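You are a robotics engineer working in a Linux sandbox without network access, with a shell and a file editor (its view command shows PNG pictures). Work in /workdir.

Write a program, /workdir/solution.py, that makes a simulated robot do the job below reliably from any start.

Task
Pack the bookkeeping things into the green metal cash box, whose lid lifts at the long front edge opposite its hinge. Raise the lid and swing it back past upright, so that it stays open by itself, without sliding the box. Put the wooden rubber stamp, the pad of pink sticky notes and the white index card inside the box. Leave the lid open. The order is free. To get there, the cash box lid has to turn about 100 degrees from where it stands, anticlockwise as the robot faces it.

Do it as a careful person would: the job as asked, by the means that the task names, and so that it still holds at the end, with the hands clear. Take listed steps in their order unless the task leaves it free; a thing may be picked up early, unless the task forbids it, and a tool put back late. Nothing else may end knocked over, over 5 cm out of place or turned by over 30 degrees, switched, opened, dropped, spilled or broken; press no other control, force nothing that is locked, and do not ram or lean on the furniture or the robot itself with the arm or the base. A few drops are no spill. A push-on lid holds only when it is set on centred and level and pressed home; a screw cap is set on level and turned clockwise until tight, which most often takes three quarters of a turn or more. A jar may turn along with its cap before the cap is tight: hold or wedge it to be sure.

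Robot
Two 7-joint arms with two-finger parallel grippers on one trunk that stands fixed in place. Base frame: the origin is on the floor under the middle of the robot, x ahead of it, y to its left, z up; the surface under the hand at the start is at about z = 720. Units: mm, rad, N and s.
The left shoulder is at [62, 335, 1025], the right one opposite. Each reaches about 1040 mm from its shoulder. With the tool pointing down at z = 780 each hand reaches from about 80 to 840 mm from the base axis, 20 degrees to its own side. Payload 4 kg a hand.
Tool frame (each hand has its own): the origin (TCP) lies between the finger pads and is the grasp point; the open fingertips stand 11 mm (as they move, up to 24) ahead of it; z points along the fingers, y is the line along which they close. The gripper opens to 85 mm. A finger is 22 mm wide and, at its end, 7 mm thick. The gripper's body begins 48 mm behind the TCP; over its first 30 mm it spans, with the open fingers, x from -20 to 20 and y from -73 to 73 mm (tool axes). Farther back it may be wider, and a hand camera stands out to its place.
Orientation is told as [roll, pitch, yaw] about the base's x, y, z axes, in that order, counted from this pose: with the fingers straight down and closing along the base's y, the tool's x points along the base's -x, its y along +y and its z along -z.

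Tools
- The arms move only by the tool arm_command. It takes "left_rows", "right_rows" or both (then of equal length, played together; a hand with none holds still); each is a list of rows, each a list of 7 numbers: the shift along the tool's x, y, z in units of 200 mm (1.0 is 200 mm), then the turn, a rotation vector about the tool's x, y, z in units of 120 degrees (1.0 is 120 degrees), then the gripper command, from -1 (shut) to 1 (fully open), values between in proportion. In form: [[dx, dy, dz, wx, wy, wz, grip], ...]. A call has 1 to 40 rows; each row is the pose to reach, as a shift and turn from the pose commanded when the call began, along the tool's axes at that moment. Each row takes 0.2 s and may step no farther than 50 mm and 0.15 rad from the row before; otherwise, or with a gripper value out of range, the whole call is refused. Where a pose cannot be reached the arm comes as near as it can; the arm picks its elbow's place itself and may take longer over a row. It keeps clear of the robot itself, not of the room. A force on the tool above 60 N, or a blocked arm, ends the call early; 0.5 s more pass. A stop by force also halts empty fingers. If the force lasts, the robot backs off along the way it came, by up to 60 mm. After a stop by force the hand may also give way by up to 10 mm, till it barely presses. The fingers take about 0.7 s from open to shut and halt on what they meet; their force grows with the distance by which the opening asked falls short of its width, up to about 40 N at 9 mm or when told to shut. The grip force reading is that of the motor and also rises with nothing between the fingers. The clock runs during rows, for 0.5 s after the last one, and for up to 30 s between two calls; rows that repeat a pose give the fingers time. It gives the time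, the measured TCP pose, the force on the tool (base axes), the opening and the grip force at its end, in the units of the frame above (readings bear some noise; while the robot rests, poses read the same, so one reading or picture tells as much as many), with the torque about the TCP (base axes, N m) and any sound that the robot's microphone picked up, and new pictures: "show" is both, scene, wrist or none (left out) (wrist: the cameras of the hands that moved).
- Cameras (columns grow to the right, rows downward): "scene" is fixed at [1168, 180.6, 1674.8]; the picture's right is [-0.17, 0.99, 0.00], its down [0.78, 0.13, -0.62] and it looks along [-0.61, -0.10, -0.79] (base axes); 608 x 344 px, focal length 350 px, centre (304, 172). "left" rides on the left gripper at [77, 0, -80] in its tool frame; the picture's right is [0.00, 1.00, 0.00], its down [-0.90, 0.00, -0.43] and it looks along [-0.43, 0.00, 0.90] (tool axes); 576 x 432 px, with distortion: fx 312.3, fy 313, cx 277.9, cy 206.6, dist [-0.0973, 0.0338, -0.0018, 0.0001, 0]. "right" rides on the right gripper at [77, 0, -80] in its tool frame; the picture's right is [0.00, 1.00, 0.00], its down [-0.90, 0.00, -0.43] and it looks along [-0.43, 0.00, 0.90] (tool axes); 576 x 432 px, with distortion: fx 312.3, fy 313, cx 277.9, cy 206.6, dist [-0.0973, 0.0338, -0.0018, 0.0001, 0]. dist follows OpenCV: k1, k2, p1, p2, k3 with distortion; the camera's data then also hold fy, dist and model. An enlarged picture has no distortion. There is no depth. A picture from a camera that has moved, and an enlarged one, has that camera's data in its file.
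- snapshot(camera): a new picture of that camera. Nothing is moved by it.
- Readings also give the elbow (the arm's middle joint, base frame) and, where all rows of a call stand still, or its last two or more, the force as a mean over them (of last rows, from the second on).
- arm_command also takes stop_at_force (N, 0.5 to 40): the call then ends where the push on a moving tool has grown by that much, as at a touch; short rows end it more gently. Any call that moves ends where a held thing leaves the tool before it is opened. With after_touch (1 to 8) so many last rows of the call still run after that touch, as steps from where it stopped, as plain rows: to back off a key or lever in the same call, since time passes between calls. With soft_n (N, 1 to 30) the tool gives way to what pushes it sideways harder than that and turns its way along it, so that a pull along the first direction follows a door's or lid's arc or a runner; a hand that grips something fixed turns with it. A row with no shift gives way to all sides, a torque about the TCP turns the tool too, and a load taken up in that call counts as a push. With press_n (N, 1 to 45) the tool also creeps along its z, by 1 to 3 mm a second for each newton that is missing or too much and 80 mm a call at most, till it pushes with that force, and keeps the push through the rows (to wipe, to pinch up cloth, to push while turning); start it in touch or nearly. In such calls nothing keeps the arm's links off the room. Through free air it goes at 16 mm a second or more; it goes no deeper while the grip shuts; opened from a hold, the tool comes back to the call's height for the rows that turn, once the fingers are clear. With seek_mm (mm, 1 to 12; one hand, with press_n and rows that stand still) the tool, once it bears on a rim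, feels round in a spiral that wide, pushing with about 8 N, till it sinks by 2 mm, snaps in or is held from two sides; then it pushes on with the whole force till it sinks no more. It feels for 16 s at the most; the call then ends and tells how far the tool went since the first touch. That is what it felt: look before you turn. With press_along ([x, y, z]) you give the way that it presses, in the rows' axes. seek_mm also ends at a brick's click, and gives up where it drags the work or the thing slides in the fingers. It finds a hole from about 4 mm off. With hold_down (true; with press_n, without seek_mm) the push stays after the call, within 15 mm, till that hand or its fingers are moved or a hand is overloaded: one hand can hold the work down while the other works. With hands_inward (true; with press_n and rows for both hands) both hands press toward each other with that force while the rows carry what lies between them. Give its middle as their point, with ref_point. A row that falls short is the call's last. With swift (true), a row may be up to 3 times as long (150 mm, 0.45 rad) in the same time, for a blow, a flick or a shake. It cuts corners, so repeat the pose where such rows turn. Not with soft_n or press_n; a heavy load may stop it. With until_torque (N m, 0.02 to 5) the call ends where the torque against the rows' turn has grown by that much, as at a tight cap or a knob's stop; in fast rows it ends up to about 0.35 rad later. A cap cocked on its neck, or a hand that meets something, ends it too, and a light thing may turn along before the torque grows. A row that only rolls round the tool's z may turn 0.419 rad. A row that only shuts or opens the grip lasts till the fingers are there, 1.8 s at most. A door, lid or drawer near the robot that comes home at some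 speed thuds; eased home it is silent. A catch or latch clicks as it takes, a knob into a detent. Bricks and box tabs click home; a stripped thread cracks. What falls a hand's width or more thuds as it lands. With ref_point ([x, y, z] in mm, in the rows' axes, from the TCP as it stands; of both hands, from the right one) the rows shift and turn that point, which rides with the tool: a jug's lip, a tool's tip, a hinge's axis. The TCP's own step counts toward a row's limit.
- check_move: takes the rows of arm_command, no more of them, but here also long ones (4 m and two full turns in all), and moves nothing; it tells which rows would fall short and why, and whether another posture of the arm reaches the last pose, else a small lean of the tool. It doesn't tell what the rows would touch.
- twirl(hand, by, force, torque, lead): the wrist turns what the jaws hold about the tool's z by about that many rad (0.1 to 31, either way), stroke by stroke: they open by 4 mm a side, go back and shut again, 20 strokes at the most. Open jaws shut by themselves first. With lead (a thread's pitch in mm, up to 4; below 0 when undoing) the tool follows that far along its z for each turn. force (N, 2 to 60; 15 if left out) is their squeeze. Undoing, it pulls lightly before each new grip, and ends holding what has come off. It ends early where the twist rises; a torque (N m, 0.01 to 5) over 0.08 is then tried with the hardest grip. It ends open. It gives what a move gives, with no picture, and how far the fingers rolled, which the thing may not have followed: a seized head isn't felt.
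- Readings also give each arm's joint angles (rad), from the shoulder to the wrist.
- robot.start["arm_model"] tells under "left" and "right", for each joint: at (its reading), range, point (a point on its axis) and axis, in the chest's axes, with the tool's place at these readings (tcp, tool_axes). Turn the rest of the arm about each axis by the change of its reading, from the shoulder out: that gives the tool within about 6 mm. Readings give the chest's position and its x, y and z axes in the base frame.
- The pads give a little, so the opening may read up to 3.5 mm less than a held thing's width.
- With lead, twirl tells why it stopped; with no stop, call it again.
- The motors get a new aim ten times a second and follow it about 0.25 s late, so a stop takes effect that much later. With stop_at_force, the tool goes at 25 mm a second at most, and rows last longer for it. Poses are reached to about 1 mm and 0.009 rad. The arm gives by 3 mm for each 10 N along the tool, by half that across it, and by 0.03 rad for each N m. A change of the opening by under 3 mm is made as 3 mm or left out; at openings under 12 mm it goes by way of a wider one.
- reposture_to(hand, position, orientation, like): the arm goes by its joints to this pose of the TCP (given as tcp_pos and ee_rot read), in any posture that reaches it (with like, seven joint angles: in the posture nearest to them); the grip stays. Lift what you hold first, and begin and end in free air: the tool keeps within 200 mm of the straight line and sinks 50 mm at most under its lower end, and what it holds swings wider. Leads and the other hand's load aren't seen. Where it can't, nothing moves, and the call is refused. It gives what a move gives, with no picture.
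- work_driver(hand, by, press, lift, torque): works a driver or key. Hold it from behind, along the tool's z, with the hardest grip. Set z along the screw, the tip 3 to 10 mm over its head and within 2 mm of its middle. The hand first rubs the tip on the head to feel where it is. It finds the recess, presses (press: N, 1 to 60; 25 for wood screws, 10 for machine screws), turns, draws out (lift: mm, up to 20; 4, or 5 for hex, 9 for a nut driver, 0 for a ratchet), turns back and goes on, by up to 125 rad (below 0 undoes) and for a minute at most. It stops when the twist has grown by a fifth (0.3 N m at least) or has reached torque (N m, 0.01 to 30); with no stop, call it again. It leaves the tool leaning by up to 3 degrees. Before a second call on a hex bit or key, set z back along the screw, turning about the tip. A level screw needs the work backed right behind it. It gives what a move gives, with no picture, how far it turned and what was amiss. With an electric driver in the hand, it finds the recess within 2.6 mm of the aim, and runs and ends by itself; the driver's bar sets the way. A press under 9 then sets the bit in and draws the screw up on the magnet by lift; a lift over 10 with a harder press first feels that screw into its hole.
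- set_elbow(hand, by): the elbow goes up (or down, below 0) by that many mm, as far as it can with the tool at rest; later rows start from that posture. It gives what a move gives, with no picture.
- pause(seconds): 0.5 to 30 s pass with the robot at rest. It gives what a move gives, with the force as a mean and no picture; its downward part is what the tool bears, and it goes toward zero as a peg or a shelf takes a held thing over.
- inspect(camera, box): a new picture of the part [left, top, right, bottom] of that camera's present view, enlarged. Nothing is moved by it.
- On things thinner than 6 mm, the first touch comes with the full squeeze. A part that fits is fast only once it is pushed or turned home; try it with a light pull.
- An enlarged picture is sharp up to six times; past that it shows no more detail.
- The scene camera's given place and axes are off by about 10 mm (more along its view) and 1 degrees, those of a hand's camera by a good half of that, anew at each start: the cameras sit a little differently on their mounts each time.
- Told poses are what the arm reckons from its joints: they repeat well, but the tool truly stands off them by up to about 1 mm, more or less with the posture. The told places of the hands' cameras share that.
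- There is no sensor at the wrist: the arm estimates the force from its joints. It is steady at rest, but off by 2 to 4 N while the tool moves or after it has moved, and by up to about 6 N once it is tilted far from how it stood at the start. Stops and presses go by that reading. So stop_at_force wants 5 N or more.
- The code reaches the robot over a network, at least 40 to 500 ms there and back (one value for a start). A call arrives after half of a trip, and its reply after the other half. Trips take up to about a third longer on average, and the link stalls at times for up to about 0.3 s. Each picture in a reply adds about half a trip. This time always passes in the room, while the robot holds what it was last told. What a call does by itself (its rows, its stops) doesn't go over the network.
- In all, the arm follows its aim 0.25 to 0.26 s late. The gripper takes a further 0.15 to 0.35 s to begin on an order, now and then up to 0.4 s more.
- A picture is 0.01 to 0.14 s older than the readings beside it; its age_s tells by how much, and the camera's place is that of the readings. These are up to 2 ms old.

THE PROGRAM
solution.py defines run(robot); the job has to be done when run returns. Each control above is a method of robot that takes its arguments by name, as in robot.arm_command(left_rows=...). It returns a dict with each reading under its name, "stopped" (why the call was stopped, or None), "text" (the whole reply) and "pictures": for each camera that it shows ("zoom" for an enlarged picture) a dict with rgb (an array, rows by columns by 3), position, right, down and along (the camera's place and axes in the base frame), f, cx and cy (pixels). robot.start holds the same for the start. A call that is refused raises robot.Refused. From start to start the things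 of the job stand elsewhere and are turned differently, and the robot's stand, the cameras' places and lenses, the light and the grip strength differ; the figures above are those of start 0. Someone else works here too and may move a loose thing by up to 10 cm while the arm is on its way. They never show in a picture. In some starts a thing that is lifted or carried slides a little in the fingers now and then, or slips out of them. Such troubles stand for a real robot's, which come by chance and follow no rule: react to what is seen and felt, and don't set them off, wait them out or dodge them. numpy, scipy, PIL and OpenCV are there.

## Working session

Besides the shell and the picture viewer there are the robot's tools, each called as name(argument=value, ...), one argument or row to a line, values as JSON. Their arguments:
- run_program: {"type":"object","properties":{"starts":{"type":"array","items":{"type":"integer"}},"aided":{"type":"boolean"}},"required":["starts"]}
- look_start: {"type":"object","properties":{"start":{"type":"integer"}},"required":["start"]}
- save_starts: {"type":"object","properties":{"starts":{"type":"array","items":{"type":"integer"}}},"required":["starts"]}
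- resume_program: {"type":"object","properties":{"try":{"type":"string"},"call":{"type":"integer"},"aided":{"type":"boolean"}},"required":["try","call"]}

Start 0 reads:
time: 0.0
left_tcp_pos: [342.4, 155.7, 1172.9]
left_ee_rot: [0.0, 0.0, 0.0]
left_contact_force: [0.0, 0.0, 0.0]
left_wrist_torque: [0.0, 0.0, 0.0]
left_opening: 85.3
left_grasp_force: 0.1
left_joint angles: [0.374, 0.052, -0.188, 1.4, 0.01, 1.689, 2.581]
left_elbow: [81.9, 327.1, 1445.0]
right_tcp_pos: [397.5, -231.3, 1122.7]
right_ee_rot: [0.0, 0.0, -0.002]
right_contact_force: [0.0, 0.0, 0.0]
right_wrist_torque: [0.0, 0.0, 0.0]
right_opening: 85.3
right_grasp_force: 0.0
right_joint angles: [-0.73, 0.328, -1.388, 1.492, 0.323, 1.587, 2.499]
right_elbow: [150.0, -425.1, 1425.0]
chest position: [0.0, 0.0, 1024.8]
chest axes: [[1.0, -0.0002, 0.0], [0.0002, 1.0, 0.0], [0.0, 0.0, 1.0]]
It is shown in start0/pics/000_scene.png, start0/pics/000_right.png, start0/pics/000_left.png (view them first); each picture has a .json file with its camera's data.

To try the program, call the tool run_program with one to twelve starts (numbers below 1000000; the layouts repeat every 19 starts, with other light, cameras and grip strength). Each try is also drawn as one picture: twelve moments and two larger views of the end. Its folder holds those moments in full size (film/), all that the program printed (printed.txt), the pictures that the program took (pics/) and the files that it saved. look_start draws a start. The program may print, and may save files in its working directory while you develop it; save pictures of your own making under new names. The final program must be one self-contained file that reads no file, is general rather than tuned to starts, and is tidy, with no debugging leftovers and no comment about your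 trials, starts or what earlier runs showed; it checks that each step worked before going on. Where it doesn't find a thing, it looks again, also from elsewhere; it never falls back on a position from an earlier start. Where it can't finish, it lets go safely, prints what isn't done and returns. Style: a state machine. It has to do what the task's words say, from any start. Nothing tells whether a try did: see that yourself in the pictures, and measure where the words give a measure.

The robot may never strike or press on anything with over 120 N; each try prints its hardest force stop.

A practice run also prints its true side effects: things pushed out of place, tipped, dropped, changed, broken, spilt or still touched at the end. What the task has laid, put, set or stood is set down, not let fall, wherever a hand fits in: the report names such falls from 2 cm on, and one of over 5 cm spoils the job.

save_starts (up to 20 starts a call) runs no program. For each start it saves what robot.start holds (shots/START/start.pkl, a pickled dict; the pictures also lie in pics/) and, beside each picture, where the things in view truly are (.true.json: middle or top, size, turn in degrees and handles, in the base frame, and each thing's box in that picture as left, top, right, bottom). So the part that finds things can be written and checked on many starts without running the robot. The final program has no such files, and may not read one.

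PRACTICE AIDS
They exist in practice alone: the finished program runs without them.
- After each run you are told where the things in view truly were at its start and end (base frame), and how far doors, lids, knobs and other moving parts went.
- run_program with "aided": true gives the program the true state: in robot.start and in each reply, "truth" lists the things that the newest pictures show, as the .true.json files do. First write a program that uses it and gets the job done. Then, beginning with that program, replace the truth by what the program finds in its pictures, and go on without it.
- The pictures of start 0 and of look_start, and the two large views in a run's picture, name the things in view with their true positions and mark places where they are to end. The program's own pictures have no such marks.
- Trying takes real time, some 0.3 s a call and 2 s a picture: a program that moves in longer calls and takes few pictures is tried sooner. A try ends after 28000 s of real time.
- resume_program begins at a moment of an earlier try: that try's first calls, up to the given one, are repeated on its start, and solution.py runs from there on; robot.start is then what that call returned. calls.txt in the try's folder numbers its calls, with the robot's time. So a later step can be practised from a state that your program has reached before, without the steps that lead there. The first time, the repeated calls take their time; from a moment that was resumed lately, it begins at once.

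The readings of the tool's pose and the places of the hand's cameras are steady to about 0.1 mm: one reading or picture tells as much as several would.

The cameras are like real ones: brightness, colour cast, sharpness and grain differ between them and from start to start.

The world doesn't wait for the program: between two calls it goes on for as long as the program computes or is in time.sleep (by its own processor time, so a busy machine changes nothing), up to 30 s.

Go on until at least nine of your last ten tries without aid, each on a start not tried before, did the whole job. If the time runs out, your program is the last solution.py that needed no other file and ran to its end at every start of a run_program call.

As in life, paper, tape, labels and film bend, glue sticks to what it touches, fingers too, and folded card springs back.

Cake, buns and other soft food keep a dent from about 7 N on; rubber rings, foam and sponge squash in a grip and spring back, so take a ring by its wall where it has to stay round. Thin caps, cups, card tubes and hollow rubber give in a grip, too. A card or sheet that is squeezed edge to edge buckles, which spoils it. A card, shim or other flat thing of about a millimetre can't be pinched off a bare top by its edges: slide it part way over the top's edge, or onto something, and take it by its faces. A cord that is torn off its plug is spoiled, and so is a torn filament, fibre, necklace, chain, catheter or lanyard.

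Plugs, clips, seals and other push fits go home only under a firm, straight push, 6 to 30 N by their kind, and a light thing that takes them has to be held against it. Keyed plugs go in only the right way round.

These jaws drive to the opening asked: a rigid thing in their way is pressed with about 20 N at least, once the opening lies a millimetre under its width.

```bash
cd /workdir; ls -laR . | head -50; cat start0/pics/*.json; nproc; python3 -c "import cv2,scipy,numpy;print(cv2.__version__,scipy.__version__,numpy.__version__)"
```

```text
.:
total 16
drwxr-xr-x  4 agent agent 4096 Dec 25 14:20 .
drwxr-xr-x 22 root  root  4096 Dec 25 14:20 ..
drwxr-xr-x  2 agent agent 4096 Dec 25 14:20 pics
drwxr-xr-x  3 agent agent 4096 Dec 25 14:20 start0

./pics:
total 8
drwxr-xr-x 2 agent agent 4096 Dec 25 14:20 .
drwxr-xr-x 4 agent agent 4096 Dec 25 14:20 ..

./start0:
total 12
drwxr-xr-x 3 agent agent 4096 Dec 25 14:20 .
drwxr-xr-x 4 agent agent 4096 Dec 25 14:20 ..
drwxr-xr-x 2 agent agent 4096 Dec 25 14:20 pics

./start0/pics:
total 956
drwxr-xr-x 2 agent agent   4096 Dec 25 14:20 .
drwxr-xr-x 3 agent agent   4096 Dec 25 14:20 ..
-rw-r--r-- 1 agent agent    274 Jan  1  1970 000_left.json
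-rw-r--r-- 1 agent agent 321397 Jan  1  1970 000_left.png
-rw-r--r-- 1 agent agent    275 Jan  1  1970 000_right.json
-rw-r--r-- 1 agent agent 345046 Jan  1  1970 000_right.png
-rw-r--r-- 1 agent agent    197 Jan  1  1970 000_scene.json
-rw-r--r-- 1 agent agent 284595 Jan  1  1970 000_scene.png
{"position": [265.8, 156.1, 1252.6], "right": [0.0019, 1.0, -0.0005], "down": [0.9035, -0.0016, 0.4286], "along": [0.4286, -0.0012, -0.9035], "f": 312.3, "cx": 277.9, "cy": 206.6, "fy": 313.0, "dist": [-0.0973, 0.0338, -0.0018, 0.0001, 0], "model": "radial", "age_s": 0.041}{"position": [320.9, -231.8, 1202.3], "right": [0.0024, 1.0, -0.0001], "down": [0.9037, -0.0022, 0.4283], "along": [0.4283, -0.0011, -0.9037], "f": 312.3, "cx": 277.9, "cy": 206.6, "fy": 313.0, "dist": [-0.0973, 0.0338, -0.0018, 0.0001, 0], "model": "radial", "age_s": 0.046}{"position": [1168.0, 180.6, 1674.8], "right": [-0.1694, 0.9855, 0.0], "down": [0.7767, 0.1335, -0.6155], "along": [-0.6066, -0.1043, -0.7881], "f": 349.7, "cx": 304.0, "cy": 172.0, "age_s": 0.018}2
4.12.0 1.16.1 2.3.5
```

View /workdir/start0/pics/000_scene.png

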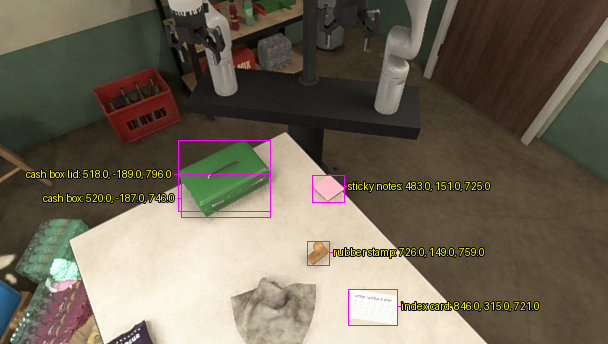

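View /workdir/start0/pics/000_right.png

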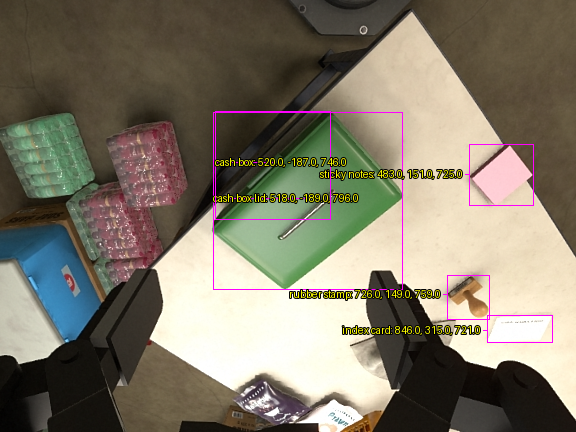

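View /workdir/start0/pics/000_left.png

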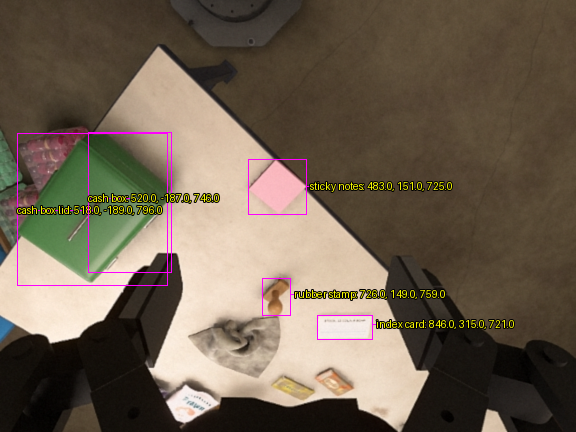

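save_starts(
  starts=[0,1,2,3,4,5,6,7,8,9,10,11,12,13,14,15,16,17,18],
)

```text
shots/0: start.pkl, pics/000_scene.true.json, pics/000_right.true.json, pics/000_left.true.json
shots/1: start.pkl, pics/000_scene.true.json, pics/000_right.true.json, pics/000_left.true.json
shots/2: start.pkl, pics/000_scene.true.json, pics/000_right.true.json, pics/000_left.true.json
shots/3: start.pkl, pics/000_scene.true.json, pics/000_right.true.json, pics/000_left.true.json
shots/4: start.pkl, pics/000_scene.true.json, pics/000_right.true.json, pics/000_left.true.json
shots/5: start.pkl, pics/000_scene.true.json, pics/000_right.true.json, pics/000_left.true.json
shots/6: start.pkl, pics/000_scene.true.json, pics/000_right.true.json, pics/000_left.true.json
shots/7: start.pkl, pics/000_scene.true.json, pics/000_right.true.json, pics/000_left.true.json
shots/8: start.pkl, pics/000_scene.true.json, pics/000_right.true.json, pics/000_left.true.json
shots/9: start.pkl, pics/000_scene.true.json, pics/000_right.true.json, pics/000_left.true.json
shots/10: start.pkl, pics/000_scene.true.json, pics/000_right.true.json, pics/000_left.true.json
shots/11: start.pkl, pics/000_scene.true.json, pics/000_right.true.json, pics/000_left.true.json
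shots/12: start.pkl, pics/000_scene.true.json, pics/000_right.true.json, pics/000_left.true.json
shots/13: start.pkl, pics/000_scene.true.json, pics/000_right.true.json, pics/000_left.true.json
shots/14: start.pkl, pics/000_scene.true.json, pics/000_right.true.json, pics/000_left.true.json
shots/15: start.pkl, pics/000_scene.true.json, pics/000_right.true.json, pics/000_left.true.json
shots/16: start.pkl, pics/000_scene.true.json, pics/000_right.true.json, pics/000_left.true.json
shots/17: start.pkl, pics/000_scene.true.json, pics/000_right.true.json, pics/000_left.true.json
shots/18: start.pkl, pics/000_scene.true.json, pics/000_right.true.json, pics/000_left.true.json
```

```bash
cd /workdir; ls shots/0 shots/0/pics; cat shots/0/pics/*.true.json; python3 -c "
import pickle
s=pickle.load(open('shots/0/start.pkl','rb'))
for k,v in s.items():
    if k=='pictures':
        for c,p in v.items(): print(c,{a:(b if a!='rgb' else b.shape) for a,b in p.items()})
    else: print(k,v)
"
```

```text
shots/0:
pics
start.pkl

shots/0/pics:
000_left.json
000_left.png
000_left.true.json
000_right.json
000_right.png
000_right.true.json
000_scene.json
000_scene.png
000_scene.true.json
{"time_s": 0.0, "things": [{"name": "cash box lid", "centre": [518.0, -189.0, 796.0], "handles": [[458.0, -249.0, 780.0]], "moves": "turns", "axis": [-0.71, 0.71, 0.0], "pivot": [581.0, -127.0, 774.0], "now": -0.0, "shut_open": [0.0, 105.0], "box": [17, 133, 167, 285]}, {"name": "rubber stamp", "centre": [726.0, 149.0, 759.0], "size": [62.0, 32.0, 78.0], "yaw": -41.0, "tilt": 0, "foot_top_z": [720.0, 798.0], "handles": [[726.0, 149.0, 781.0]], "box": [262, 278, 290, 315]}, {"name": "sticky notes", "centre": [483.0, 151.0, 725.0], "size": [76.0, 76.0, 10.0], "yaw": -131.0, "tilt": 0, "foot_top_z": [720.0,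 730.0], "box": [248, 159, 306, 214]}, {"name": "index card", "centre": [846.0, 315.0, 721.0], "size": [127.0, 76.0, 2.0], "yaw": 91.0, "tilt": 0, "foot_top_z": [720.0, 722.0], "box": [317, 315, 372, 339]}, {"name": "cash box", "centre": [520.0, -187.0, 746.0], "size": [250.0, 168.0, 53.0], "yaw": -45.0, "tilt": 0, "foot_top_z": [720.0, 773.0], "box": [88, 132, 171, 272]}]}{"time_s": 0.0, "things": [{"name": "cash box lid", "centre": [518.0, -189.0, 796.0], "handles": [[458.0, -249.0, 780.0]], "moves": "turns", "axis": [-0.71, 0.71, 0.0], "pivot": [581.0, -127.0, 774.0], "now": -0.0, "shut_open": [0.0, 105.0], "box": [213, 112, 402, 289]}, {"name": "rubber stamp", "centre": [726.0, 149.0, 759.0], "size": [62.0, 32.0, 78.0], "yaw": -41.0, "tilt": 0, "foot_top_z": [720.0, 798.0], "handles": [[726.0, 149.0, 781.0]], "box": [447, 275, 489, 319]}, {"name": "sticky notes", "centre": [483.0, 151.0, 725.0], "size": [76.0, 76.0, 10.0], "yaw": -131.0, "tilt": 0, "foot_top_z": [720.0, 730.0], "box": [469, 144, 533, 205]}, {"name": "index card", "centre": [846.0, 315.0, 721.0], "size": [127.0, 76.0, 2.0], "yaw": 91.0, "tilt": 0, "foot_top_z": [720.0, 722.0], "box": [487, 315, 552, 342]}, {"name": "cash box", "centre": [520.0, -187.0, 746.0], "size": [250.0, 168.0, 53.0], "yaw": -45.0, "tilt": 0, "foot_top_z": [720.0, 773.0], "box": [215, 111, 330, 219]}]}{"time_s": 0.0, "things": [{"name": "cash box lid", "centre": [518.0, -189.0, 796.0], "handles": [[458.0, -249.0, 780.0]], "moves": "turns", "axis": [-0.71, 0.71, 0.0], "pivot": [581.0, -127.0, 774.0], "now": -0.0, "shut_open": [0.0, 105.0], "box": [178, 140, 270, 211]}, {"name": "rubber stamp", "centre": [726.0, 149.0, 759.0], "size": [62.0, 32.0, 78.0], "yaw": -41.0, "tilt": 0, "foot_top_z": [720.0, 798.0], "handles": [[726.0, 149.0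, 781.0]], "box": [307, 241, 329, 265]}, {"name": "sticky notes", "centre": [483.0, 151.0, 725.0], "size": [76.0, 76.0, 10.0], "yaw": -131.0, "tilt": 0, "foot_top_z": [720.0, 730.0], "box": [312, 175, 344, 202]}, {"name": "index card", "centre": [846.0, 315.0, 721.0], "size": [127.0, 76.0, 2.0], "yaw": 91.0, "tilt": 0, "foot_top_z": [720.0, 722.0], "box": [348, 289, 397, 325]}, {"name": "cash box", "centre": [520.0, -187.0, 746.0], "size": [250.0, 168.0, 53.0], "yaw": -45.0, "tilt": 0, "foot_top_z": [720.0, 773.0], "box": [181, 174, 270, 217]}]}stopped None
text time: 0.0
left_tcp_pos: [342.4, 155.7, 1172.9]
left_ee_rot: [0.0, 0.0, 0.0]
left_contact_force: [0.0, 0.0, 0.0]
left_wrist_torque: [0.0, 0.0, 0.0]
left_opening: 85.3
left_grasp_force: 0.1
left_joint angles: [0.374, 0.052, -0.188, 1.4, 0.01, 1.689, 2.581]
left_elbow: [81.9, 327.1, 1445.0]
right_tcp_pos: [397.5, -231.3, 1122.7]
right_ee_rot: [0.0, 0.0, -0.002]
right_contact_force: [0.0, 0.0, 0.0]
right_wrist_torque: [0.0, 0.0, 0.0]
right_opening: 85.3
right_grasp_force: 0.0
right_joint angles: [-0.73, 0.328, -1.388, 1.492, 0.323, 1.587, 2.499]
right_elbow: [150.0, -425.1, 1425.0]
chest position: [0.0, 0.0, 1024.8]
chest axes: [[1.0, -0.0002, 0.0], [0.0002, 1.0, 0.0], [0.0, 0.0, 1.0]]
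time 0.0
left_tcp_pos [342.4, 155.7, 1172.9]
left_ee_rot [0.0, 0.0, 0.0]
left_contact_force [0.0, 0.0, 0.0]
left_wrist_torque [0.0, 0.0, 0.0]
left_opening 85.3
left_grasp_force 0.1
left_joint angles [0.374, 0.052, -0.188, 1.4, 0.01, 1.689, 2.581]
left_elbow [81.9, 327.1, 1445.0]
right_tcp_pos [397.5, -231.3, 1122.7]
right_ee_rot [0.0, 0.0, -0.002]
right_contact_force [0.0, 0.0, 0.0]
right_wrist_torque [0.0, 0.0, 0.0]
right_opening 85.3
right_grasp_force 0.0
right_joint angles [-0.73, 0.328, -1.388, 1.492, 0.323, 1.587, 2.499]
right_elbow [150.0, -425.1, 1425.0]
chest position [0.0, 0.0, 1024.8]
chest axes [[1.0, -0.0002, 0.0], [0.0002, 1.0, 0.0], [0.0, 0.0, 1.0]]
scene {'position': array([1168. ,  180.6, 1674.8]), 'right': array([-0.1694,  0.9855,  0.    ]), 'down': array([ 0.7767,  0.1335, -0.6155]), 'along': array([-0.6066, -0.1043, -0.7881]), 'f': 349.7, 'cx': 304.0, 'cy': 172.0, 'age_s': 0.018, 'rgb': (344, 608, 3)}
right {'position': array([ 320.9, -231.8, 1202.3]), 'right': array([ 2.4e-03,  1.0e+00, -1.0e-04]), 'down': array([ 0.9037, -0.0022,  0.4283]), 'along': array([ 0.4283, -0.0011, -0.9037]), 'f': 312.3, 'cx': 277.9, 'cy': 206.6, 'fy': 313.0, 'dist': array([-0.0973,  0.0338, -0.0018,  0.0001,  0.    ]), 'model': 'radial', 'age_s': 0.046, 'rgb': (432, 576, 3)}
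left {'position': array([ 265.8,  156.1, 1252.6]), 'right': array([ 1.9e-03,  1.0e+00, -5.0e-04]), 'down': array([ 0.9035, -0.0016,  0.4286]), 'along': array([ 0.4286, -0.0012, -0.9035]), 'f': 312.3, 'cx': 277.9, 'cy': 206.6, 'fy': 313.0, 'dist': array([-0.0973,  0.0338, -0.0018,  0.0001,  0.    ]), 'model': 'radial', 'age_s': 0.041, 'rgb': (432, 576, 3)}
arm_model {'left': {'at': [0.37385, 0.05306, -0.1885, 1.39993, 0.01012, 1.68948, 2.58117], 'range': [[-3.05433, 3.05433], [-2.19911, 2.19911], [-3.05433, 3.05433], [0.03491, 2.53073], [-3.05433, 3.05433], [-2.04204, 2.04204], [-3.05433, 3.05433]], 'point': [[60.0, 330.0, -128.4], [62.0, 335.0, 0.0], [74.7, 336.9, 210.1], [81.7, 327.4, 420.2], [253.5, 211.9, 445.0], [342.5, 155.8, 457.6], [342.4, 155.7, 290.1]], 'axis': [[0.0, 0.0, -1.0], [0.3652, 0.9309, 0.0], [0.0494, -0.0194, 0.9986], [0.5329, 0.8461, -0.0099], [0.8408, -0.5282, 0.1185], [0.5319, 0.8468, 0.0], [0.0001, 0.0, -1.0]], 'slides': [False, False, False, False, False, False, False], 'tcp': [342.4, 155.7, 148.1], 'tool_axes': [[-1.0, 0.0005, -0.0001], [0.0005, 1.0, 0.0], [0.0001, 0.0, -1.0]]}, 'right': {'at': [-0.73025, 0.32899, -1.38754, 1.49173, 0.32306, 1.58685, 2.49879], 'range': [[-3.05433, 3.05433], [-2.19911, 2.19911], [-3.05433, 3.05433], [0.03491, 2.53073], [-3.05433, 3.05433], [-2.04204, 2.04204], [-3.05433, 3.05433]], 'point': [[60.0, -330.0, -128.4], [56.4, -334.0, 0.0], [102.8, -384.1, 199.1], [149.8, -424.6, 400.2], [313.1, -295.0, 405.6], [397.8, -231.5, 407.3], [397.7, -231.3, 239.8]], 'axis': [[0.0, 0.0, 1.0], [0.667, 0.7451, 0.0], [-0.2407, 0.2155, -0.9464], [-0.5717, 0.7565, 0.3177], [-0.8009, -0.5985, -0.016], [-0.5986, 0.801, 0.0003], [0.0002, -0.0002, 1.0]], 'slides': [False, False, False, False, False, False, False], 'tcp': [397.7, -231.3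, 97.8], 'tool_axes': [[-1.0, 0.001, 0.0002], [0.001, 1.0, 0.0002], [-0.0002, 0.0002, -1.0]]}}
```

```bash
cd /workdir; mkdir -p view; cat > mont.py <<'E'
import pickle,numpy as np,cv2,sys
def load(i): return pickle.load(open(f'shots/{i}/start.pkl','rb'))
for k,grp in enumerate([range(0,9),range(9,19)]):
    ims=[load(i)['pictures']['scene']['rgb'].copy() for i in grp]
    for im,i in zip(ims,grp): cv2.putText(im,str(i),(5,25),0,0.9,(255,255,0),2)
    while len(ims)%3: ims.append(np.zeros_like(ims[0]))
    m=np.vstack([np.hstack(ims[j:j+3]) for j in range(0,len(ims),3)])
    cv2.imwrite(f'view/scene{k}.png',m[...,::-1])
E
python3 mont.py
```

```text
(no output)
```

View /workdir/view/scene0.png

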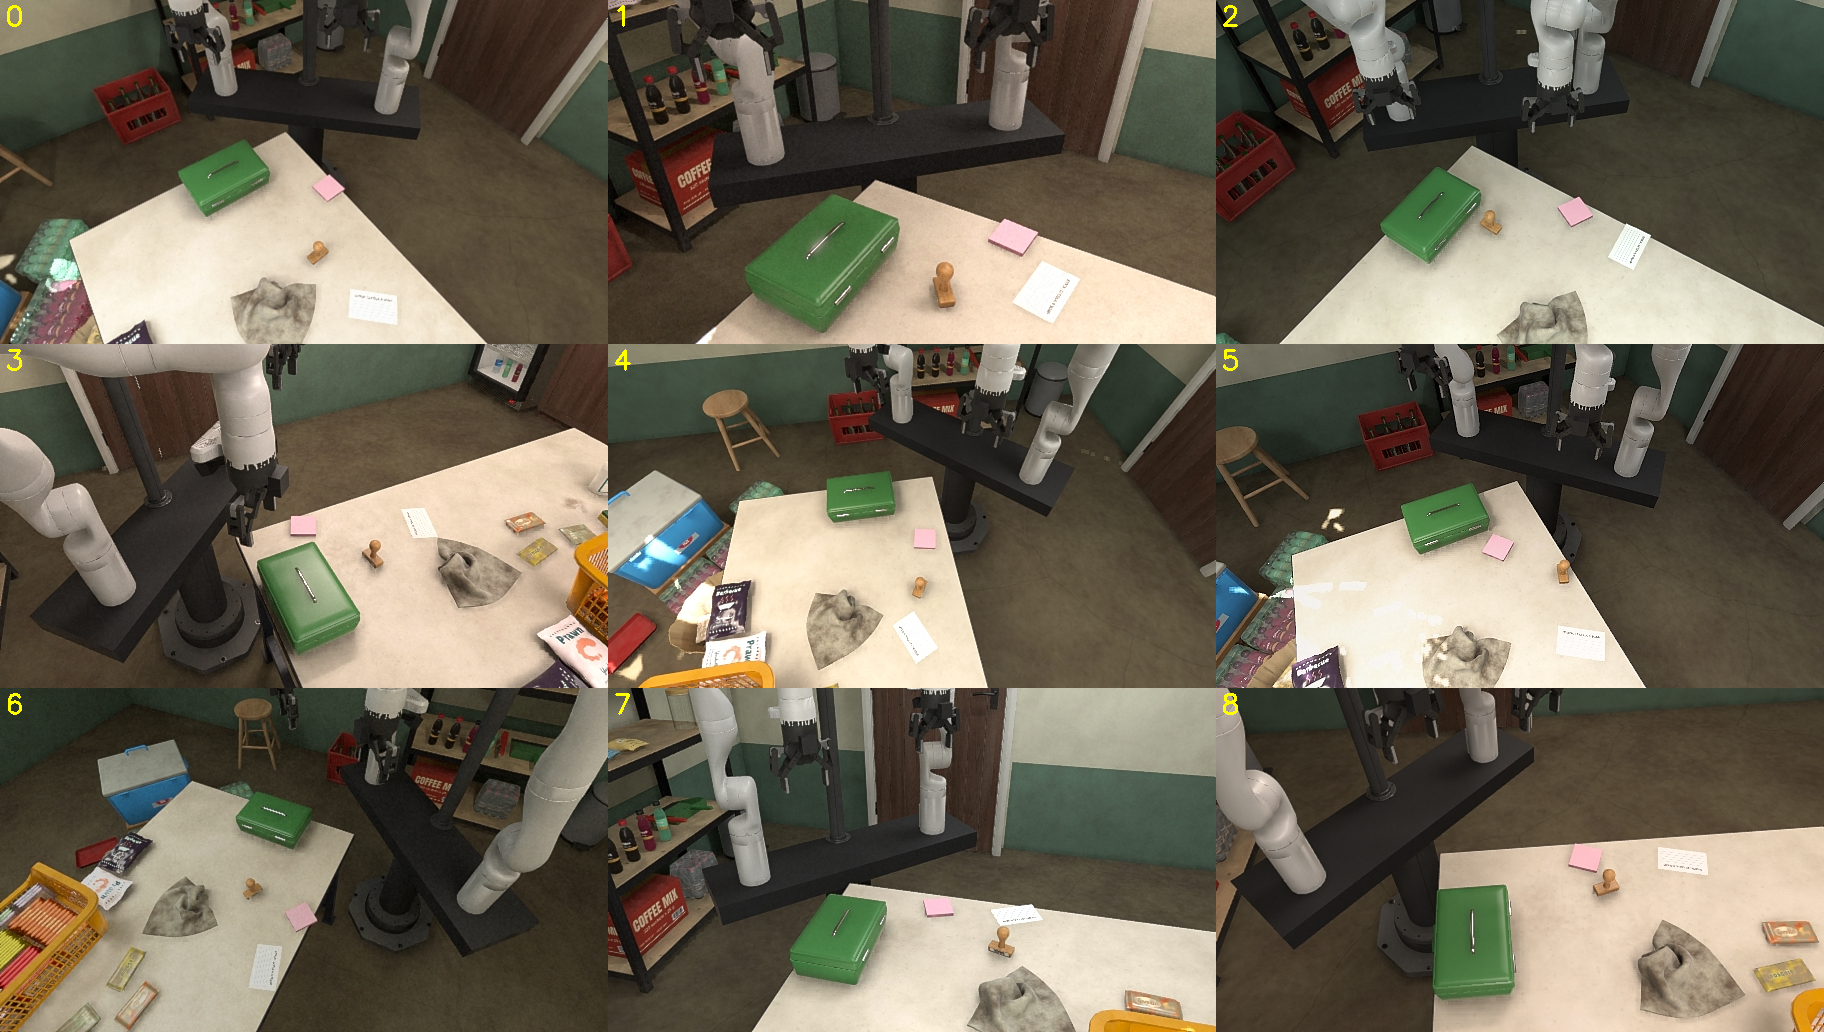

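View /workdir/view/scene1.png

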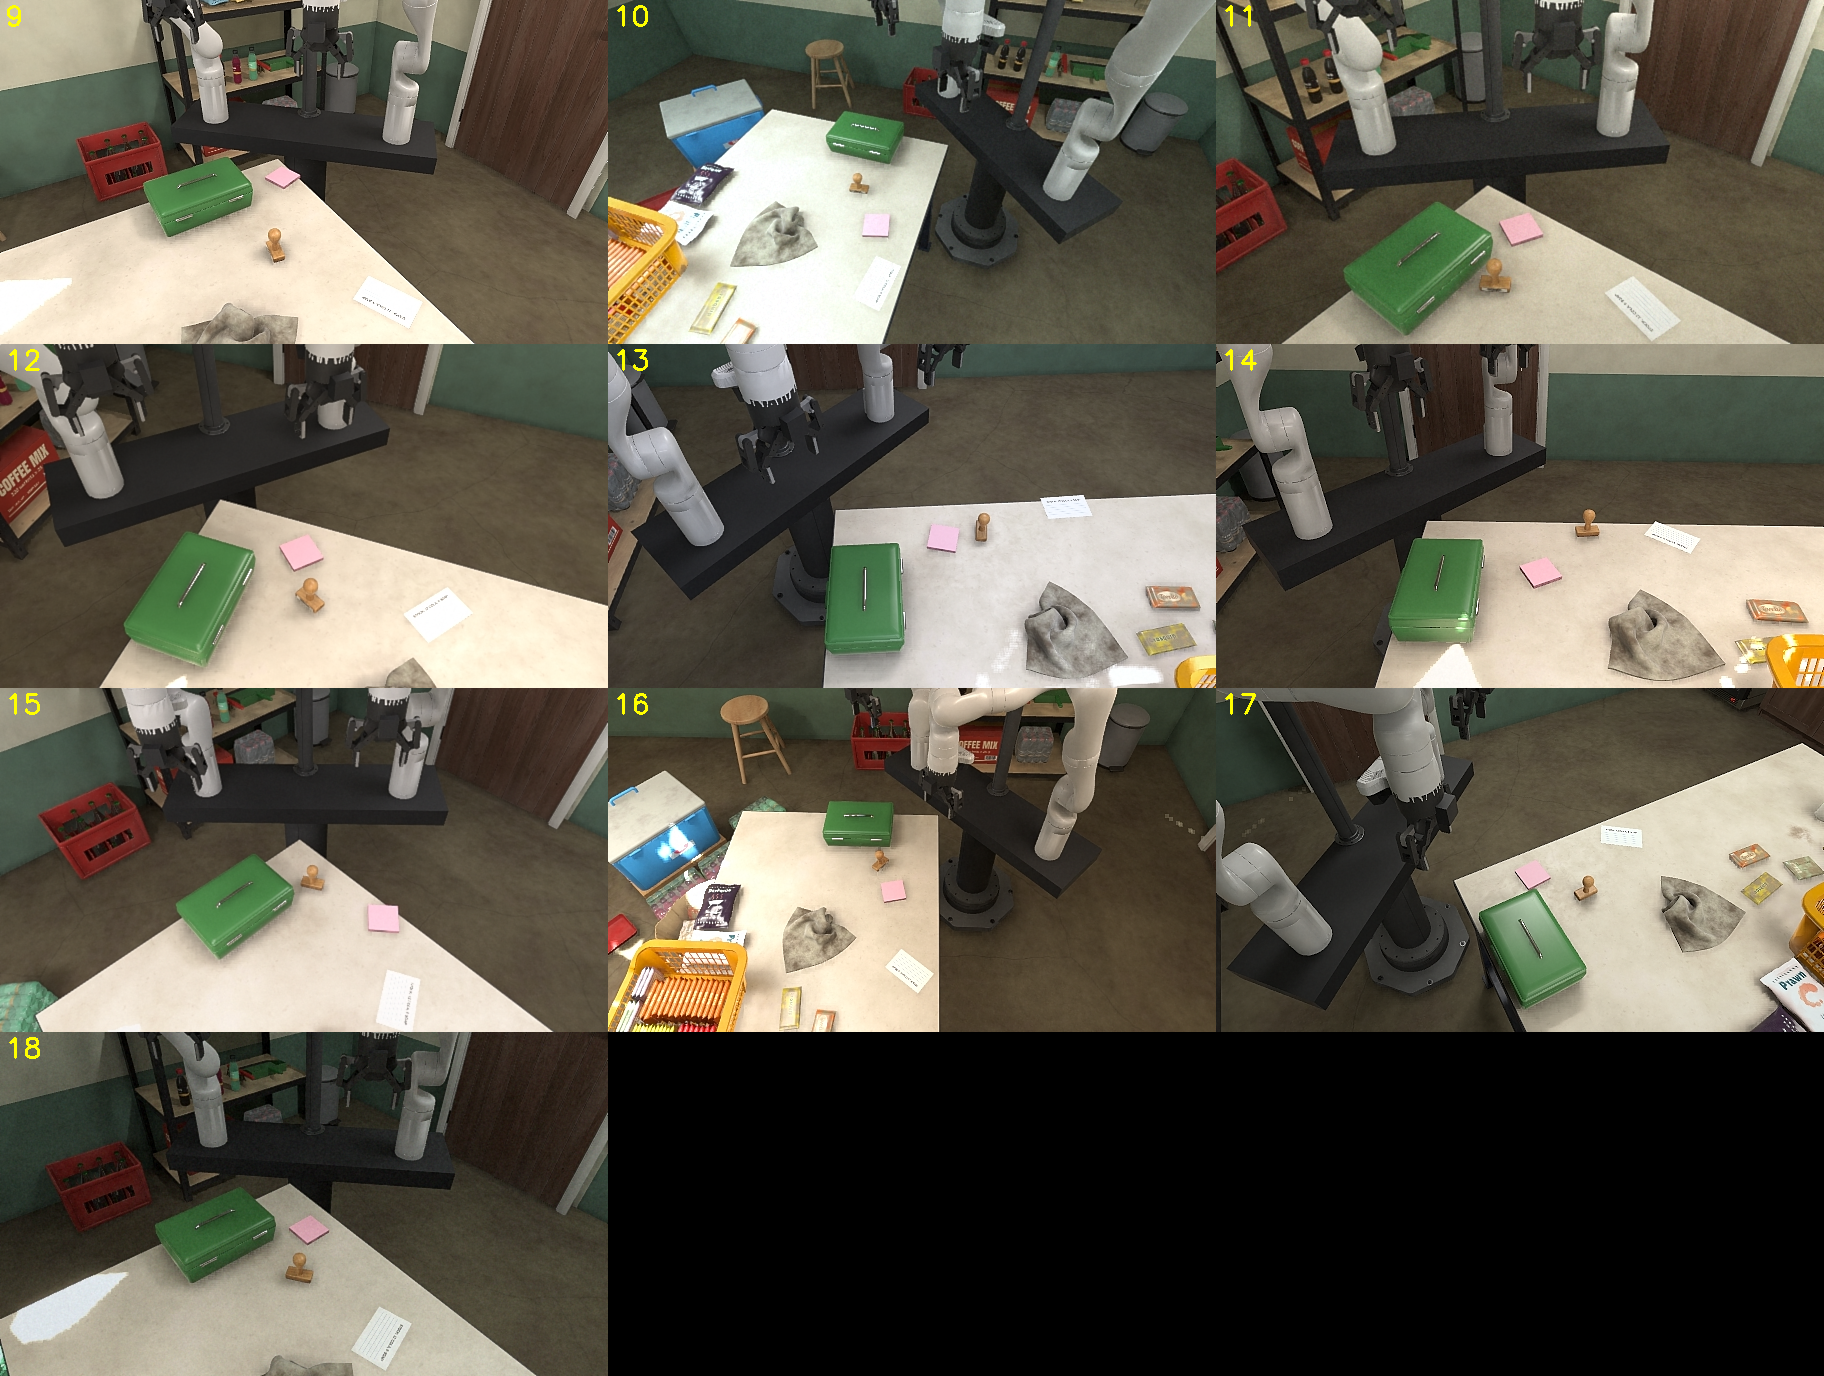

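```bash
cd /workdir; cat > tr.py <<'E'
import json,pickle,numpy as np
def load(i): return pickle.load(open(f'/workdir/shots/{i}/start.pkl','rb'))
def truth(i):
    d={}
    for c in ['scene','left','right']:
        for t in json.load(open(f'/workdir/shots/{i}/pics/000_{c}.true.json'))['things']:
            d.setdefault(t['name'],t).setdefault('cams',[]).append(c[0])
    return d
if __name__=='__main__':
  for i in range(19):
    d=truth(i);s=load(i)
    print('--',i,s['left_tcp_pos'],s['right_tcp_pos'],s['pictures']['scene']['position'],s['pictures']['scene']['f'],s['chest position'])
    for n,t in sorted(d.items()):
        print('   ',n,{k:v for k,v in t.items() if k in('centre','size','yaw','pivot','cams') or (k=='handles' and 'lid' in n)})
E
python3 tr.py
```

```text
-- 0 [342.4, 155.7, 1172.9] [397.5, -231.3, 1122.7] [1168.   180.6 1674.8] 349.7 [0.0, 0.0, 1024.8]
    cash box {'centre': [520.0, -187.0, 746.0], 'size': [250.0, 168.0, 53.0], 'yaw': -45.0, 'cams': ['s', 'l', 'r']}
    cash box lid {'centre': [518.0, -189.0, 796.0], 'handles': [[458.0, -249.0, 780.0]], 'pivot': [581.0, -127.0, 774.0], 'cams': ['s', 'l', 'r']}
    index card {'centre': [846.0, 315.0, 721.0], 'size': [127.0, 76.0, 2.0], 'yaw': 91.0, 'cams': ['s', 'l', 'r']}
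    rubber stamp {'centre': [726.0, 149.0, 759.0], 'size': [62.0, 32.0, 78.0], 'yaw': -41.0, 'cams': ['s', 'l', 'r']}
    sticky notes {'centre': [483.0, 151.0, 725.0], 'size': [76.0, 76.0, 10.0], 'yaw': -131.0, 'cams': ['s', 'l', 'r']}
-- 1 [445.7, 113.4, 1089.6] [441.8, -316.2, 1121.3] [1153.7 -244.  1395. ] 472.6 [0.1, -0.1, 1025.0]
    cash box {'centre': [484.0, -223.0, 746.0], 'size': [250.0, 168.0, 53.0], 'yaw': -45.0, 'cams': ['s', 'l', 'r']}
    cash box lid {'centre': [483.0, -224.0, 796.0], 'handles': [[423.0, -284.0, 780.0]], 'pivot': [545.0, -162.0, 774.0], 'cams': ['s', 'l', 'r']}
    index card {'centre': [636.0, 152.0, 721.0], 'size': [127.0, 76.0, 2.0], 'yaw': -52.0, 'cams': ['s', 'l', 'r']}
    rubber stamp {'centre': [594.0, -33.0, 759.0], 'size': [62.0, 32.0, 78.0], 'yaw': -6.0, 'cams': ['s', 'l', 'r']}
    sticky notes {'centre': [491.0, 153.0, 725.0], 'size': [76.0, 76.0, 10.0], 'yaw': 39.0, 'cams': ['s', 'l', 'r']}
-- 2 [538.4, 70.4, 1078.6] [453.7, -299.8, 1096.4] [1313.3 -155.6 1907.4] 472.6 [0.1, -0.1, 1024.7]
    cash box {'centre': [520.0, -258.0, 746.0], 'size': [250.0, 168.0, 53.0], 'yaw': -45.0, 'cams': ['s', 'l', 'r']}
    cash box lid {'centre': [518.0, -260.0, 796.0], 'handles': [[458.0, -320.0, 780.0]], 'pivot': [580.0, -197.0, 774.0], 'cams': ['s', 'l', 'r']}
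    index card {'centre': [712.0, 271.0, 721.0], 'size': [127.0, 76.0, 2.0], 'yaw': -43.0, 'cams': ['s', 'l', 'r']}
    rubber stamp {'centre': [572.0, -101.0, 759.0], 'size': [62.0, 32.0, 78.0], 'yaw': -137.0, 'cams': ['s', 'l', 'r']}
    sticky notes {'centre': [572.0, 150.0, 725.0], 'size': [76.0, 76.0, 10.0], 'yaw': -73.0, 'cams': ['s', 'l', 'r']}
-- 3 [361.0, 106.2, 1163.9] [466.4, -278.5, 1083.2] [ 693.1 -663.4 1523.1] 366.4 [0.1, -0.0, 1024.8]
    cash box {'centre': [520.0, -187.0, 746.0], 'size': [250.0, 168.0, 53.0], 'yaw': -45.0, 'cams': ['s', 'l', 'r']}
    cash box lid {'centre': [518.0, -189.0, 796.0], 'handles': [[458.0, -249.0, 780.0]], 'pivot': [581.0, -127.0, 774.0], 'cams': ['s', 'l', 'r']}
    index card {'centre': [751.0, 205.0, 721.0], 'size': [127.0, 76.0, 2.0], 'yaw': 115.0, 'cams': ['s', 'l', 'r']}
    rubber stamp {'centre': [648.0, 11.0, 759.0], 'size': [62.0, 32.0, 78.0], 'yaw': -39.0, 'cams': ['s', 'l', 'r']}
    sticky notes {'centre': [421.0, 64.0, 725.0], 'size': [76.0, 76.0, 10.0], 'yaw': 20.0, 'cams': ['s', 'l', 'r']}
-- 4 [408.9, 209.9, 1134.2] [433.6, -152.0, 1131.3] [1020.6  428.2 1666.6] 295.8 [0.0, -0.0, 1024.7]
    cash box {'centre': [555.0, -152.0, 746.0], 'size': [250.0, 168.0, 53.0], 'yaw': -45.0, 'cams': ['s', 'l', 'r']}
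    cash box lid {'centre': [553.0, -154.0, 796.0], 'handles': [[494.0, -214.0, 780.0]], 'pivot': [616.0, -91.0, 774.0], 'cams': ['s', 'l', 'r']}
    index card {'centre': [841.0, 306.0, 721.0], 'size': [127.0, 76.0, 2.0], 'yaw': -110.0, 'cams': ['s', 'l', 'r']}
    rubber stamp {'centre': [712.0, 234.0, 759.0], 'size': [62.0, 32.0, 78.0], 'yaw': -169.0, 'cams': ['s', 'l', 'r']}
    sticky notes {'centre': [549.0, 141.0, 725.0], 'size': [76.0, 76.0, 10.0], 'yaw': 33.0, 'cams': ['s', 'l', 'r']}
-- 5 [418.7, 189.7, 1085.6] [397.4, -231.7, 1147.7] [1087.2  274.5 1644.4] 343.0 [0.0, 0.1, 1024.8]
    cash box {'centre': [520.0, -187.0, 746.0], 'size': [250.0, 168.0, 53.0], 'yaw': -45.0, 'cams': ['s', 'l', 'r']}
    cash box lid {'centre': [518.0, -189.0, 796.0], 'handles': [[458.0, -249.0, 780.0]], 'pivot': [581.0, -127.0, 774.0], 'cams': ['s', 'l', 'r']}
    index card {'centre': [747.0, 331.0, 721.0], 'size': [127.0, 76.0, 2.0], 'yaw': 102.0, 'cams': ['s', 'l', 'r']}
    rubber stamp {'centre': [567.0, 228.0, 759.0], 'size': [62.0, 32.0, 78.0], 'yaw': -156.0, 'cams': ['s', 'l', 'r']}
    sticky notes {'centre': [546.0, 7.0, 725.0], 'size': [76.0, 76.0, 10.0], 'yaw': -95.0, 'cams': ['s', 'l', 'r']}
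-- 6 [366.2, 85.6, 1163.6] [455.5, -297.1, 1109.8] [ 723.6  601.4 1620.7] 302.6 [0.1, -0.1, 1024.8]
    cash box {'centre': [555.0, -223.0, 746.0], 'size': [250.0, 168.0, 53.0], 'yaw': -45.0, 'cams': ['s', 'l', 'r']}
    cash box lid {'centre': [553.0, -224.0, 796.0], 'handles': [[493.0, -284.0, 780.0]], 'pivot': [616.0, -162.0, 774.0], 'cams': ['s', 'l', 'r']}
    index card {'centre': [738.0, 298.0, 721.0], 'size': [127.0, 76.0, 2.0], 'yaw': 64.0, 'cams': ['s', 'l', 'r']}
    rubber stamp {'centre': [713.0, 42.0, 759.0], 'size': [62.0, 32.0, 78.0], 'yaw': -161.0, 'cams': ['s', 'l', 'r']}
    sticky notes {'centre': [590.0, 184.0, 725.0], 'size': [76.0, 76.0, 10.0], 'yaw': -171.0, 'cams': ['s', 'l', 'r']}
-- 7 [350.5, 135.9, 1159.5] [393.0, -238.5, 1141.2] [1401.2 -575.4 1534.8] 472.6 [-0.0, 0.0, 1024.9]
    cash box {'centre': [484.0, -223.0, 746.0], 'size': [250.0, 168.0, 53.0], 'yaw': -45.0, 'cams': ['s', 'l', 'r']}
    cash box lid {'centre': [483.0, -224.0, 796.0], 'handles': [[423.0, -284.0, 780.0]], 'pivot': [545.0, -162.0, 774.0], 'cams': ['s', 'l', 'r']}
    index card {'centre': [610.0, 253.0, 721.0], 'size': [127.0, 76.0, 2.0], 'yaw': -110.0, 'cams': ['s', 'l', 'r']}
    rubber stamp {'centre': [705.0, 115.0, 759.0], 'size': [62.0, 32.0, 78.0], 'yaw': 29.0, 'cams': ['s', 'l', 'r']}
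    sticky notes {'centre': [468.0, 82.0, 725.0], 'size': [76.0, 76.0, 10.0], 'yaw': -115.0, 'cams': ['s', 'l', 'r']}
-- 8 [437.9, 139.6, 1135.1] [357.5, -117.3, 1178.7] [ 925.  -483.6 1660.4] 442.5 [0.0, 0.1, 1024.8]
    cash box lid {'centre': [518.0, -189.0, 796.0], 'handles': [[458.0, -249.0, 780.0]], 'pivot': [581.0, -127.0, 774.0], 'cams': ['s', 'l', 'r']}
    index card {'centre': [763.0, 353.0, 721.0], 'size': [127.0, 76.0, 2.0], 'yaw': -150.0, 'cams': ['s', 'l', 'r']}
    rubber stamp {'centre': [658.0, 146.0, 759.0], 'size': [62.0, 32.0, 78.0], 'yaw': -121.0, 'cams': ['s', 'l', 'r']}
    sticky notes {'centre': [561.0, 194.0, 725.0], 'size': [76.0, 76.0, 10.0], 'yaw': 112.0, 'cams': ['s', 'l', 'r']}
-- 9 [443.9, 120.1, 1105.6] [388.8, -246.6, 1140.7] [1289.2  261.6 1434.5] 400.5 [0.0, -0.0, 1024.8]
    cash box {'centre': [520.0, -187.0, 746.0], 'size': [250.0, 168.0, 53.0], 'yaw': -45.0, 'cams': ['s', 'l', 'r']}
    cash box lid {'centre': [518.0, -189.0, 796.0], 'handles': [[458.0, -249.0, 780.0]], 'pivot': [581.0, -127.0, 774.0], 'cams': ['s', 'l', 'r']}
    index card {'centre': [728.0, 334.0, 721.0], 'size': [127.0, 76.0, 2.0], 'yaw': -111.0, 'cams': ['s', 'l', 'r']}
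    rubber stamp {'centre': [647.0, 61.0, 759.0], 'size': [62.0, 32.0, 78.0], 'yaw': 34.0, 'cams': ['s', 'l', 'r']}
    sticky notes {'centre': [348.0, 1.0, 725.0], 'size': [76.0, 76.0, 10.0], 'yaw': -117.0, 'cams': ['s', 'l', 'r']}
-- 10 [421.6, 184.6, 1117.3] [406.7, -214.0, 1131.3] [ 801.8  684.2 1518.9] 304.3 [0.1, 0.1, 1024.9]
    cash box {'centre': [520.0, -187.0, 746.0], 'size': [250.0, 168.0, 53.0], 'yaw': -45.0, 'cams': ['s', 'l', 'r']}
    cash box lid {'centre': [518.0, -189.0, 796.0], 'handles': [[458.0, -249.0, 780.0]], 'pivot': [581.0, -127.0, 774.0], 'cams': ['s', 'l', 'r']}
    index card {'centre': [704.0, 329.0, 721.0], 'size': [127.0, 76.0, 2.0], 'yaw': 38.0, 'cams': ['s', 'l', 'r']}
    rubber stamp {'centre': [630.0, 12.0, 759.0], 'size': [62.0, 32.0, 78.0], 'yaw': 143.0, 'cams': ['s', 'l', 'r']}
    sticky notes {'centre': [637.0, 169.0, 725.0], 'size': [76.0, 76.0, 10.0], 'yaw': 61.0, 'cams': ['s', 'l', 'r']}
-- 11 [452.2, 82.1, 1107.4] [396.2, -233.2, 1171.6] [1170.2  -55.9 1486.9] 472.6 [0.3, 0.1, 1024.8]
    cash box lid {'centre': [518.0, -189.0, 796.0], 'handles': [[458.0, -249.0, 780.0]], 'pivot': [581.0, -127.0, 774.0], 'cams': ['s', 'l', 'r']}
    index card {'centre': [647.0, 228.0, 721.0], 'size': [127.0, 76.0, 2.0], 'yaw': -153.0, 'cams': ['s', 'l', 'r']}
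    rubber stamp {'centre': [564.0, -46.0, 759.0], 'size': [62.0, 32.0, 78.0], 'yaw': 78.0, 'cams': ['s', 'l', 'r']}
    sticky notes {'centre': [414.0, 23.0, 725.0], 'size': [76.0, 76.0, 10.0], 'yaw': 106.0, 'cams': ['s', 'l', 'r']}
-- 12 [453.8, 72.1, 1081.9] [375.0, -266.8, 1140.5] [1061.  -280.7 1608.8] 472.6 [0.0, 0.0, 1024.7]
    cash box {'centre': [484.0, -223.0, 746.0], 'size': [250.0, 168.0, 53.0], 'yaw': -45.0, 'cams': ['s', 'l', 'r']}
    cash box lid {'centre': [483.0, -224.0, 796.0], 'handles': [[423.0, -284.0, 780.0]], 'pivot': [545.0, -162.0, 774.0], 'cams': ['s', 'l', 'r']}
    index card {'centre': [718.0, 226.0, 721.0], 'size': [127.0, 76.0, 2.0], 'yaw': 97.0, 'cams': ['s', 'l', 'r']}
    rubber stamp {'centre': [575.0, -5.0, 759.0], 'size': [62.0, 32.0, 78.0], 'yaw': 18.0, 'cams': ['s', 'l', 'r']}
    sticky notes {'centre': [453.0, 34.0, 725.0], 'size': [76.0, 76.0, 10.0], 'yaw': 91.0, 'cams': ['s', 'l', 'r']}
-- 13 [422.9, 180.0, 1131.2] [409.0, -210.7, 1141.1] [ 906.1 -461.2 1650.1] 417.5 [-0.0, -0.2, 1024.8]
    cash box {'centre': [520.0, -187.0, 746.0], 'size': [250.0, 168.0, 53.0], 'yaw': -45.0, 'cams': ['s', 'l', 'r']}
    cash box lid {'centre': [518.0, -189.0, 796.0], 'handles': [[458.0, -249.0, 780.0]], 'pivot': [581.0, -127.0, 774.0], 'cams': ['s', 'l', 'r']}
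    index card {'centre': [725.0, 401.0, 721.0], 'size': [127.0, 76.0, 2.0], 'yaw': 47.0, 'cams': ['s', 'l', 'r']}
    rubber stamp {'centre': [597.0, 167.0, 759.0], 'size': [62.0, 32.0, 78.0], 'yaw': 125.0, 'cams': ['s', 'l', 'r']}
    sticky notes {'centre': [535.0, 82.0, 725.0], 'size': [76.0, 76.0, 10.0], 'yaw': -60.0, 'cams': ['s', 'l', 'r']}
-- 14 [364.3, 94.6, 1146.1] [405.0, -217.8, 1129.3] [1071.1 -571.1 1442.9] 434.0 [0.0, 0.1, 1024.9]
    cash box {'centre': [484.0, -223.0, 746.0], 'size': [250.0, 168.0, 53.0], 'yaw': -45.0, 'cams': ['s', 'l', 'r']}
    cash box lid {'centre': [483.0, -224.0, 796.0], 'handles': [[423.0, -284.0, 780.0]], 'pivot': [545.0, -162.0, 774.0], 'cams': ['s', 'l', 'r']}
    index card {'centre': [726.0, 355.0, 721.0], 'size': [127.0, 76.0, 2.0], 'yaw': -172.0, 'cams': ['s', 'l', 'r']}
    rubber stamp {'centre': [557.0, 201.0, 759.0], 'size': [62.0, 32.0, 78.0], 'yaw': -130.0, 'cams': ['s', 'l', 'r']}
    sticky notes {'centre': [578.0, -4.0, 725.0], 'size': [76.0, 76.0, 10.0], 'yaw': -18.0, 'cams': ['s', 'l', 'r']}
-- 15 [424.6, 176.4, 1103.7] [483.7, -247.1, 1079.8] [1138.1   49.  1585.1] 396.5 [-0.2, -0.0, 1024.9]
    cash box {'centre': [555.0, -152.0, 746.0], 'size': [250.0, 168.0, 53.0], 'yaw': -45.0, 'cams': ['s', 'l', 'r']}
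    cash box lid {'centre': [554.0, -154.0, 796.0], 'handles': [[494.0, -214.0, 780.0]], 'pivot': [616.0, -91.0, 774.0], 'cams': ['s', 'l', 'r']}
    index card {'centre': [776.0, 235.0, 721.0], 'size': [127.0, 76.0, 2.0], 'yaw': -17.0, 'cams': ['s', 'l', 'r']}
    rubber stamp {'centre': [457.0, 37.0, 759.0], 'size': [62.0, 32.0, 78.0], 'yaw': -104.0, 'cams': ['s', 'l', 'r']}
    sticky notes {'centre': [565.0, 220.0, 725.0], 'size': [76.0, 76.0, 10.0], 'yaw': -93.0, 'cams': ['s', 'l', 'r']}
-- 16 [439.8, 133.7, 1089.8] [369.0, -273.7, 1139.4] [1044.5  676.3 1911.6] 409.0 [-0.0, -0.1, 1024.7]
    cash box {'centre': [484.0, -223.0, 746.0], 'size': [250.0, 168.0, 53.0], 'yaw': -45.0, 'cams': ['s', 'l', 'r']}
    cash box lid {'centre': [483.0, -224.0, 796.0], 'handles': [[423.0, -284.0, 780.0]], 'pivot': [545.0, -162.0, 774.0], 'cams': ['s', 'l', 'r']}
    index card {'centre': [728.0, 315.0, 721.0], 'size': [127.0, 76.0, 2.0], 'yaw': -82.0, 'cams': ['s', 'l', 'r']}
    rubber stamp {'centre': [535.0, -47.0, 759.0], 'size': [62.0, 32.0, 78.0], 'yaw': -173.0, 'cams': ['s', 'l', 'r']}
    sticky notes {'centre': [577.0, 71.0, 725.0], 'size': [76.0, 76.0, 10.0], 'yaw': 58.0, 'cams': ['s', 'l', 'r']}
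-- 17 [360.4, 108.3, 1142.0] [411.2, -206.2, 1095.5] [ 684.  -579.1 1615.8] 370.9 [0.1, 0.1, 1024.9]
    cash box {'centre': [590.0, -188.0, 746.0], 'size': [250.0, 168.0, 53.0], 'yaw': -45.0, 'cams': ['s', 'l', 'r']}
    cash box lid {'centre': [589.0, -189.0, 796.0], 'handles': [[529.0, -249.0, 780.0]], 'pivot': [651.0, -127.0, 774.0], 'cams': ['s', 'l', 'r']}
    index card {'centre': [750.0, 277.0, 721.0], 'size': [127.0, 76.0, 2.0], 'yaw': 9.0, 'cams': ['s', 'l', 'r']}
    rubber stamp {'centre': [687.0, 30.0, 759.0], 'size': [62.0, 32.0, 78.0], 'yaw': -134.0, 'cams': ['s', 'l', 'r']}
    sticky notes {'centre': [527.0, 44.0, 725.0], 'size': [76.0, 76.0, 10.0], 'yaw': -130.0, 'cams': ['s', 'l', 'r']}
-- 18 [431.7, 158.9, 1090.1] [378.9, -261.0, 1152.3] [1229.    98.2 1470. ] 402.9 [0.0, -0.0, 1024.8]
    cash box {'centre': [520.0, -187.0, 746.0], 'size': [250.0, 168.0, 53.0], 'yaw': -45.0, 'cams': ['s', 'l', 'r']}
    cash box lid {'centre': [518.0, -189.0, 796.0], 'handles': [[458.0, -249.0, 780.0]], 'pivot': [581.0, -127.0, 774.0], 'cams': ['s', 'l', 'r']}
    index card {'centre': [745.0, 218.0, 721.0], 'size': [127.0, 76.0, 2.0], 'yaw': -28.0, 'cams': ['s', 'l', 'r']}
    rubber stamp {'centre': [607.0, 30.0, 759.0], 'size': [62.0, 32.0, 78.0], 'yaw': -99.0, 'cams': ['s', 'l', 'r']}
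    sticky notes {'centre': [448.0, 37.0, 725.0], 'size': [76.0, 76.0, 10.0], 'yaw': -44.0, 'cams': ['s', 'l', 'r']}
```

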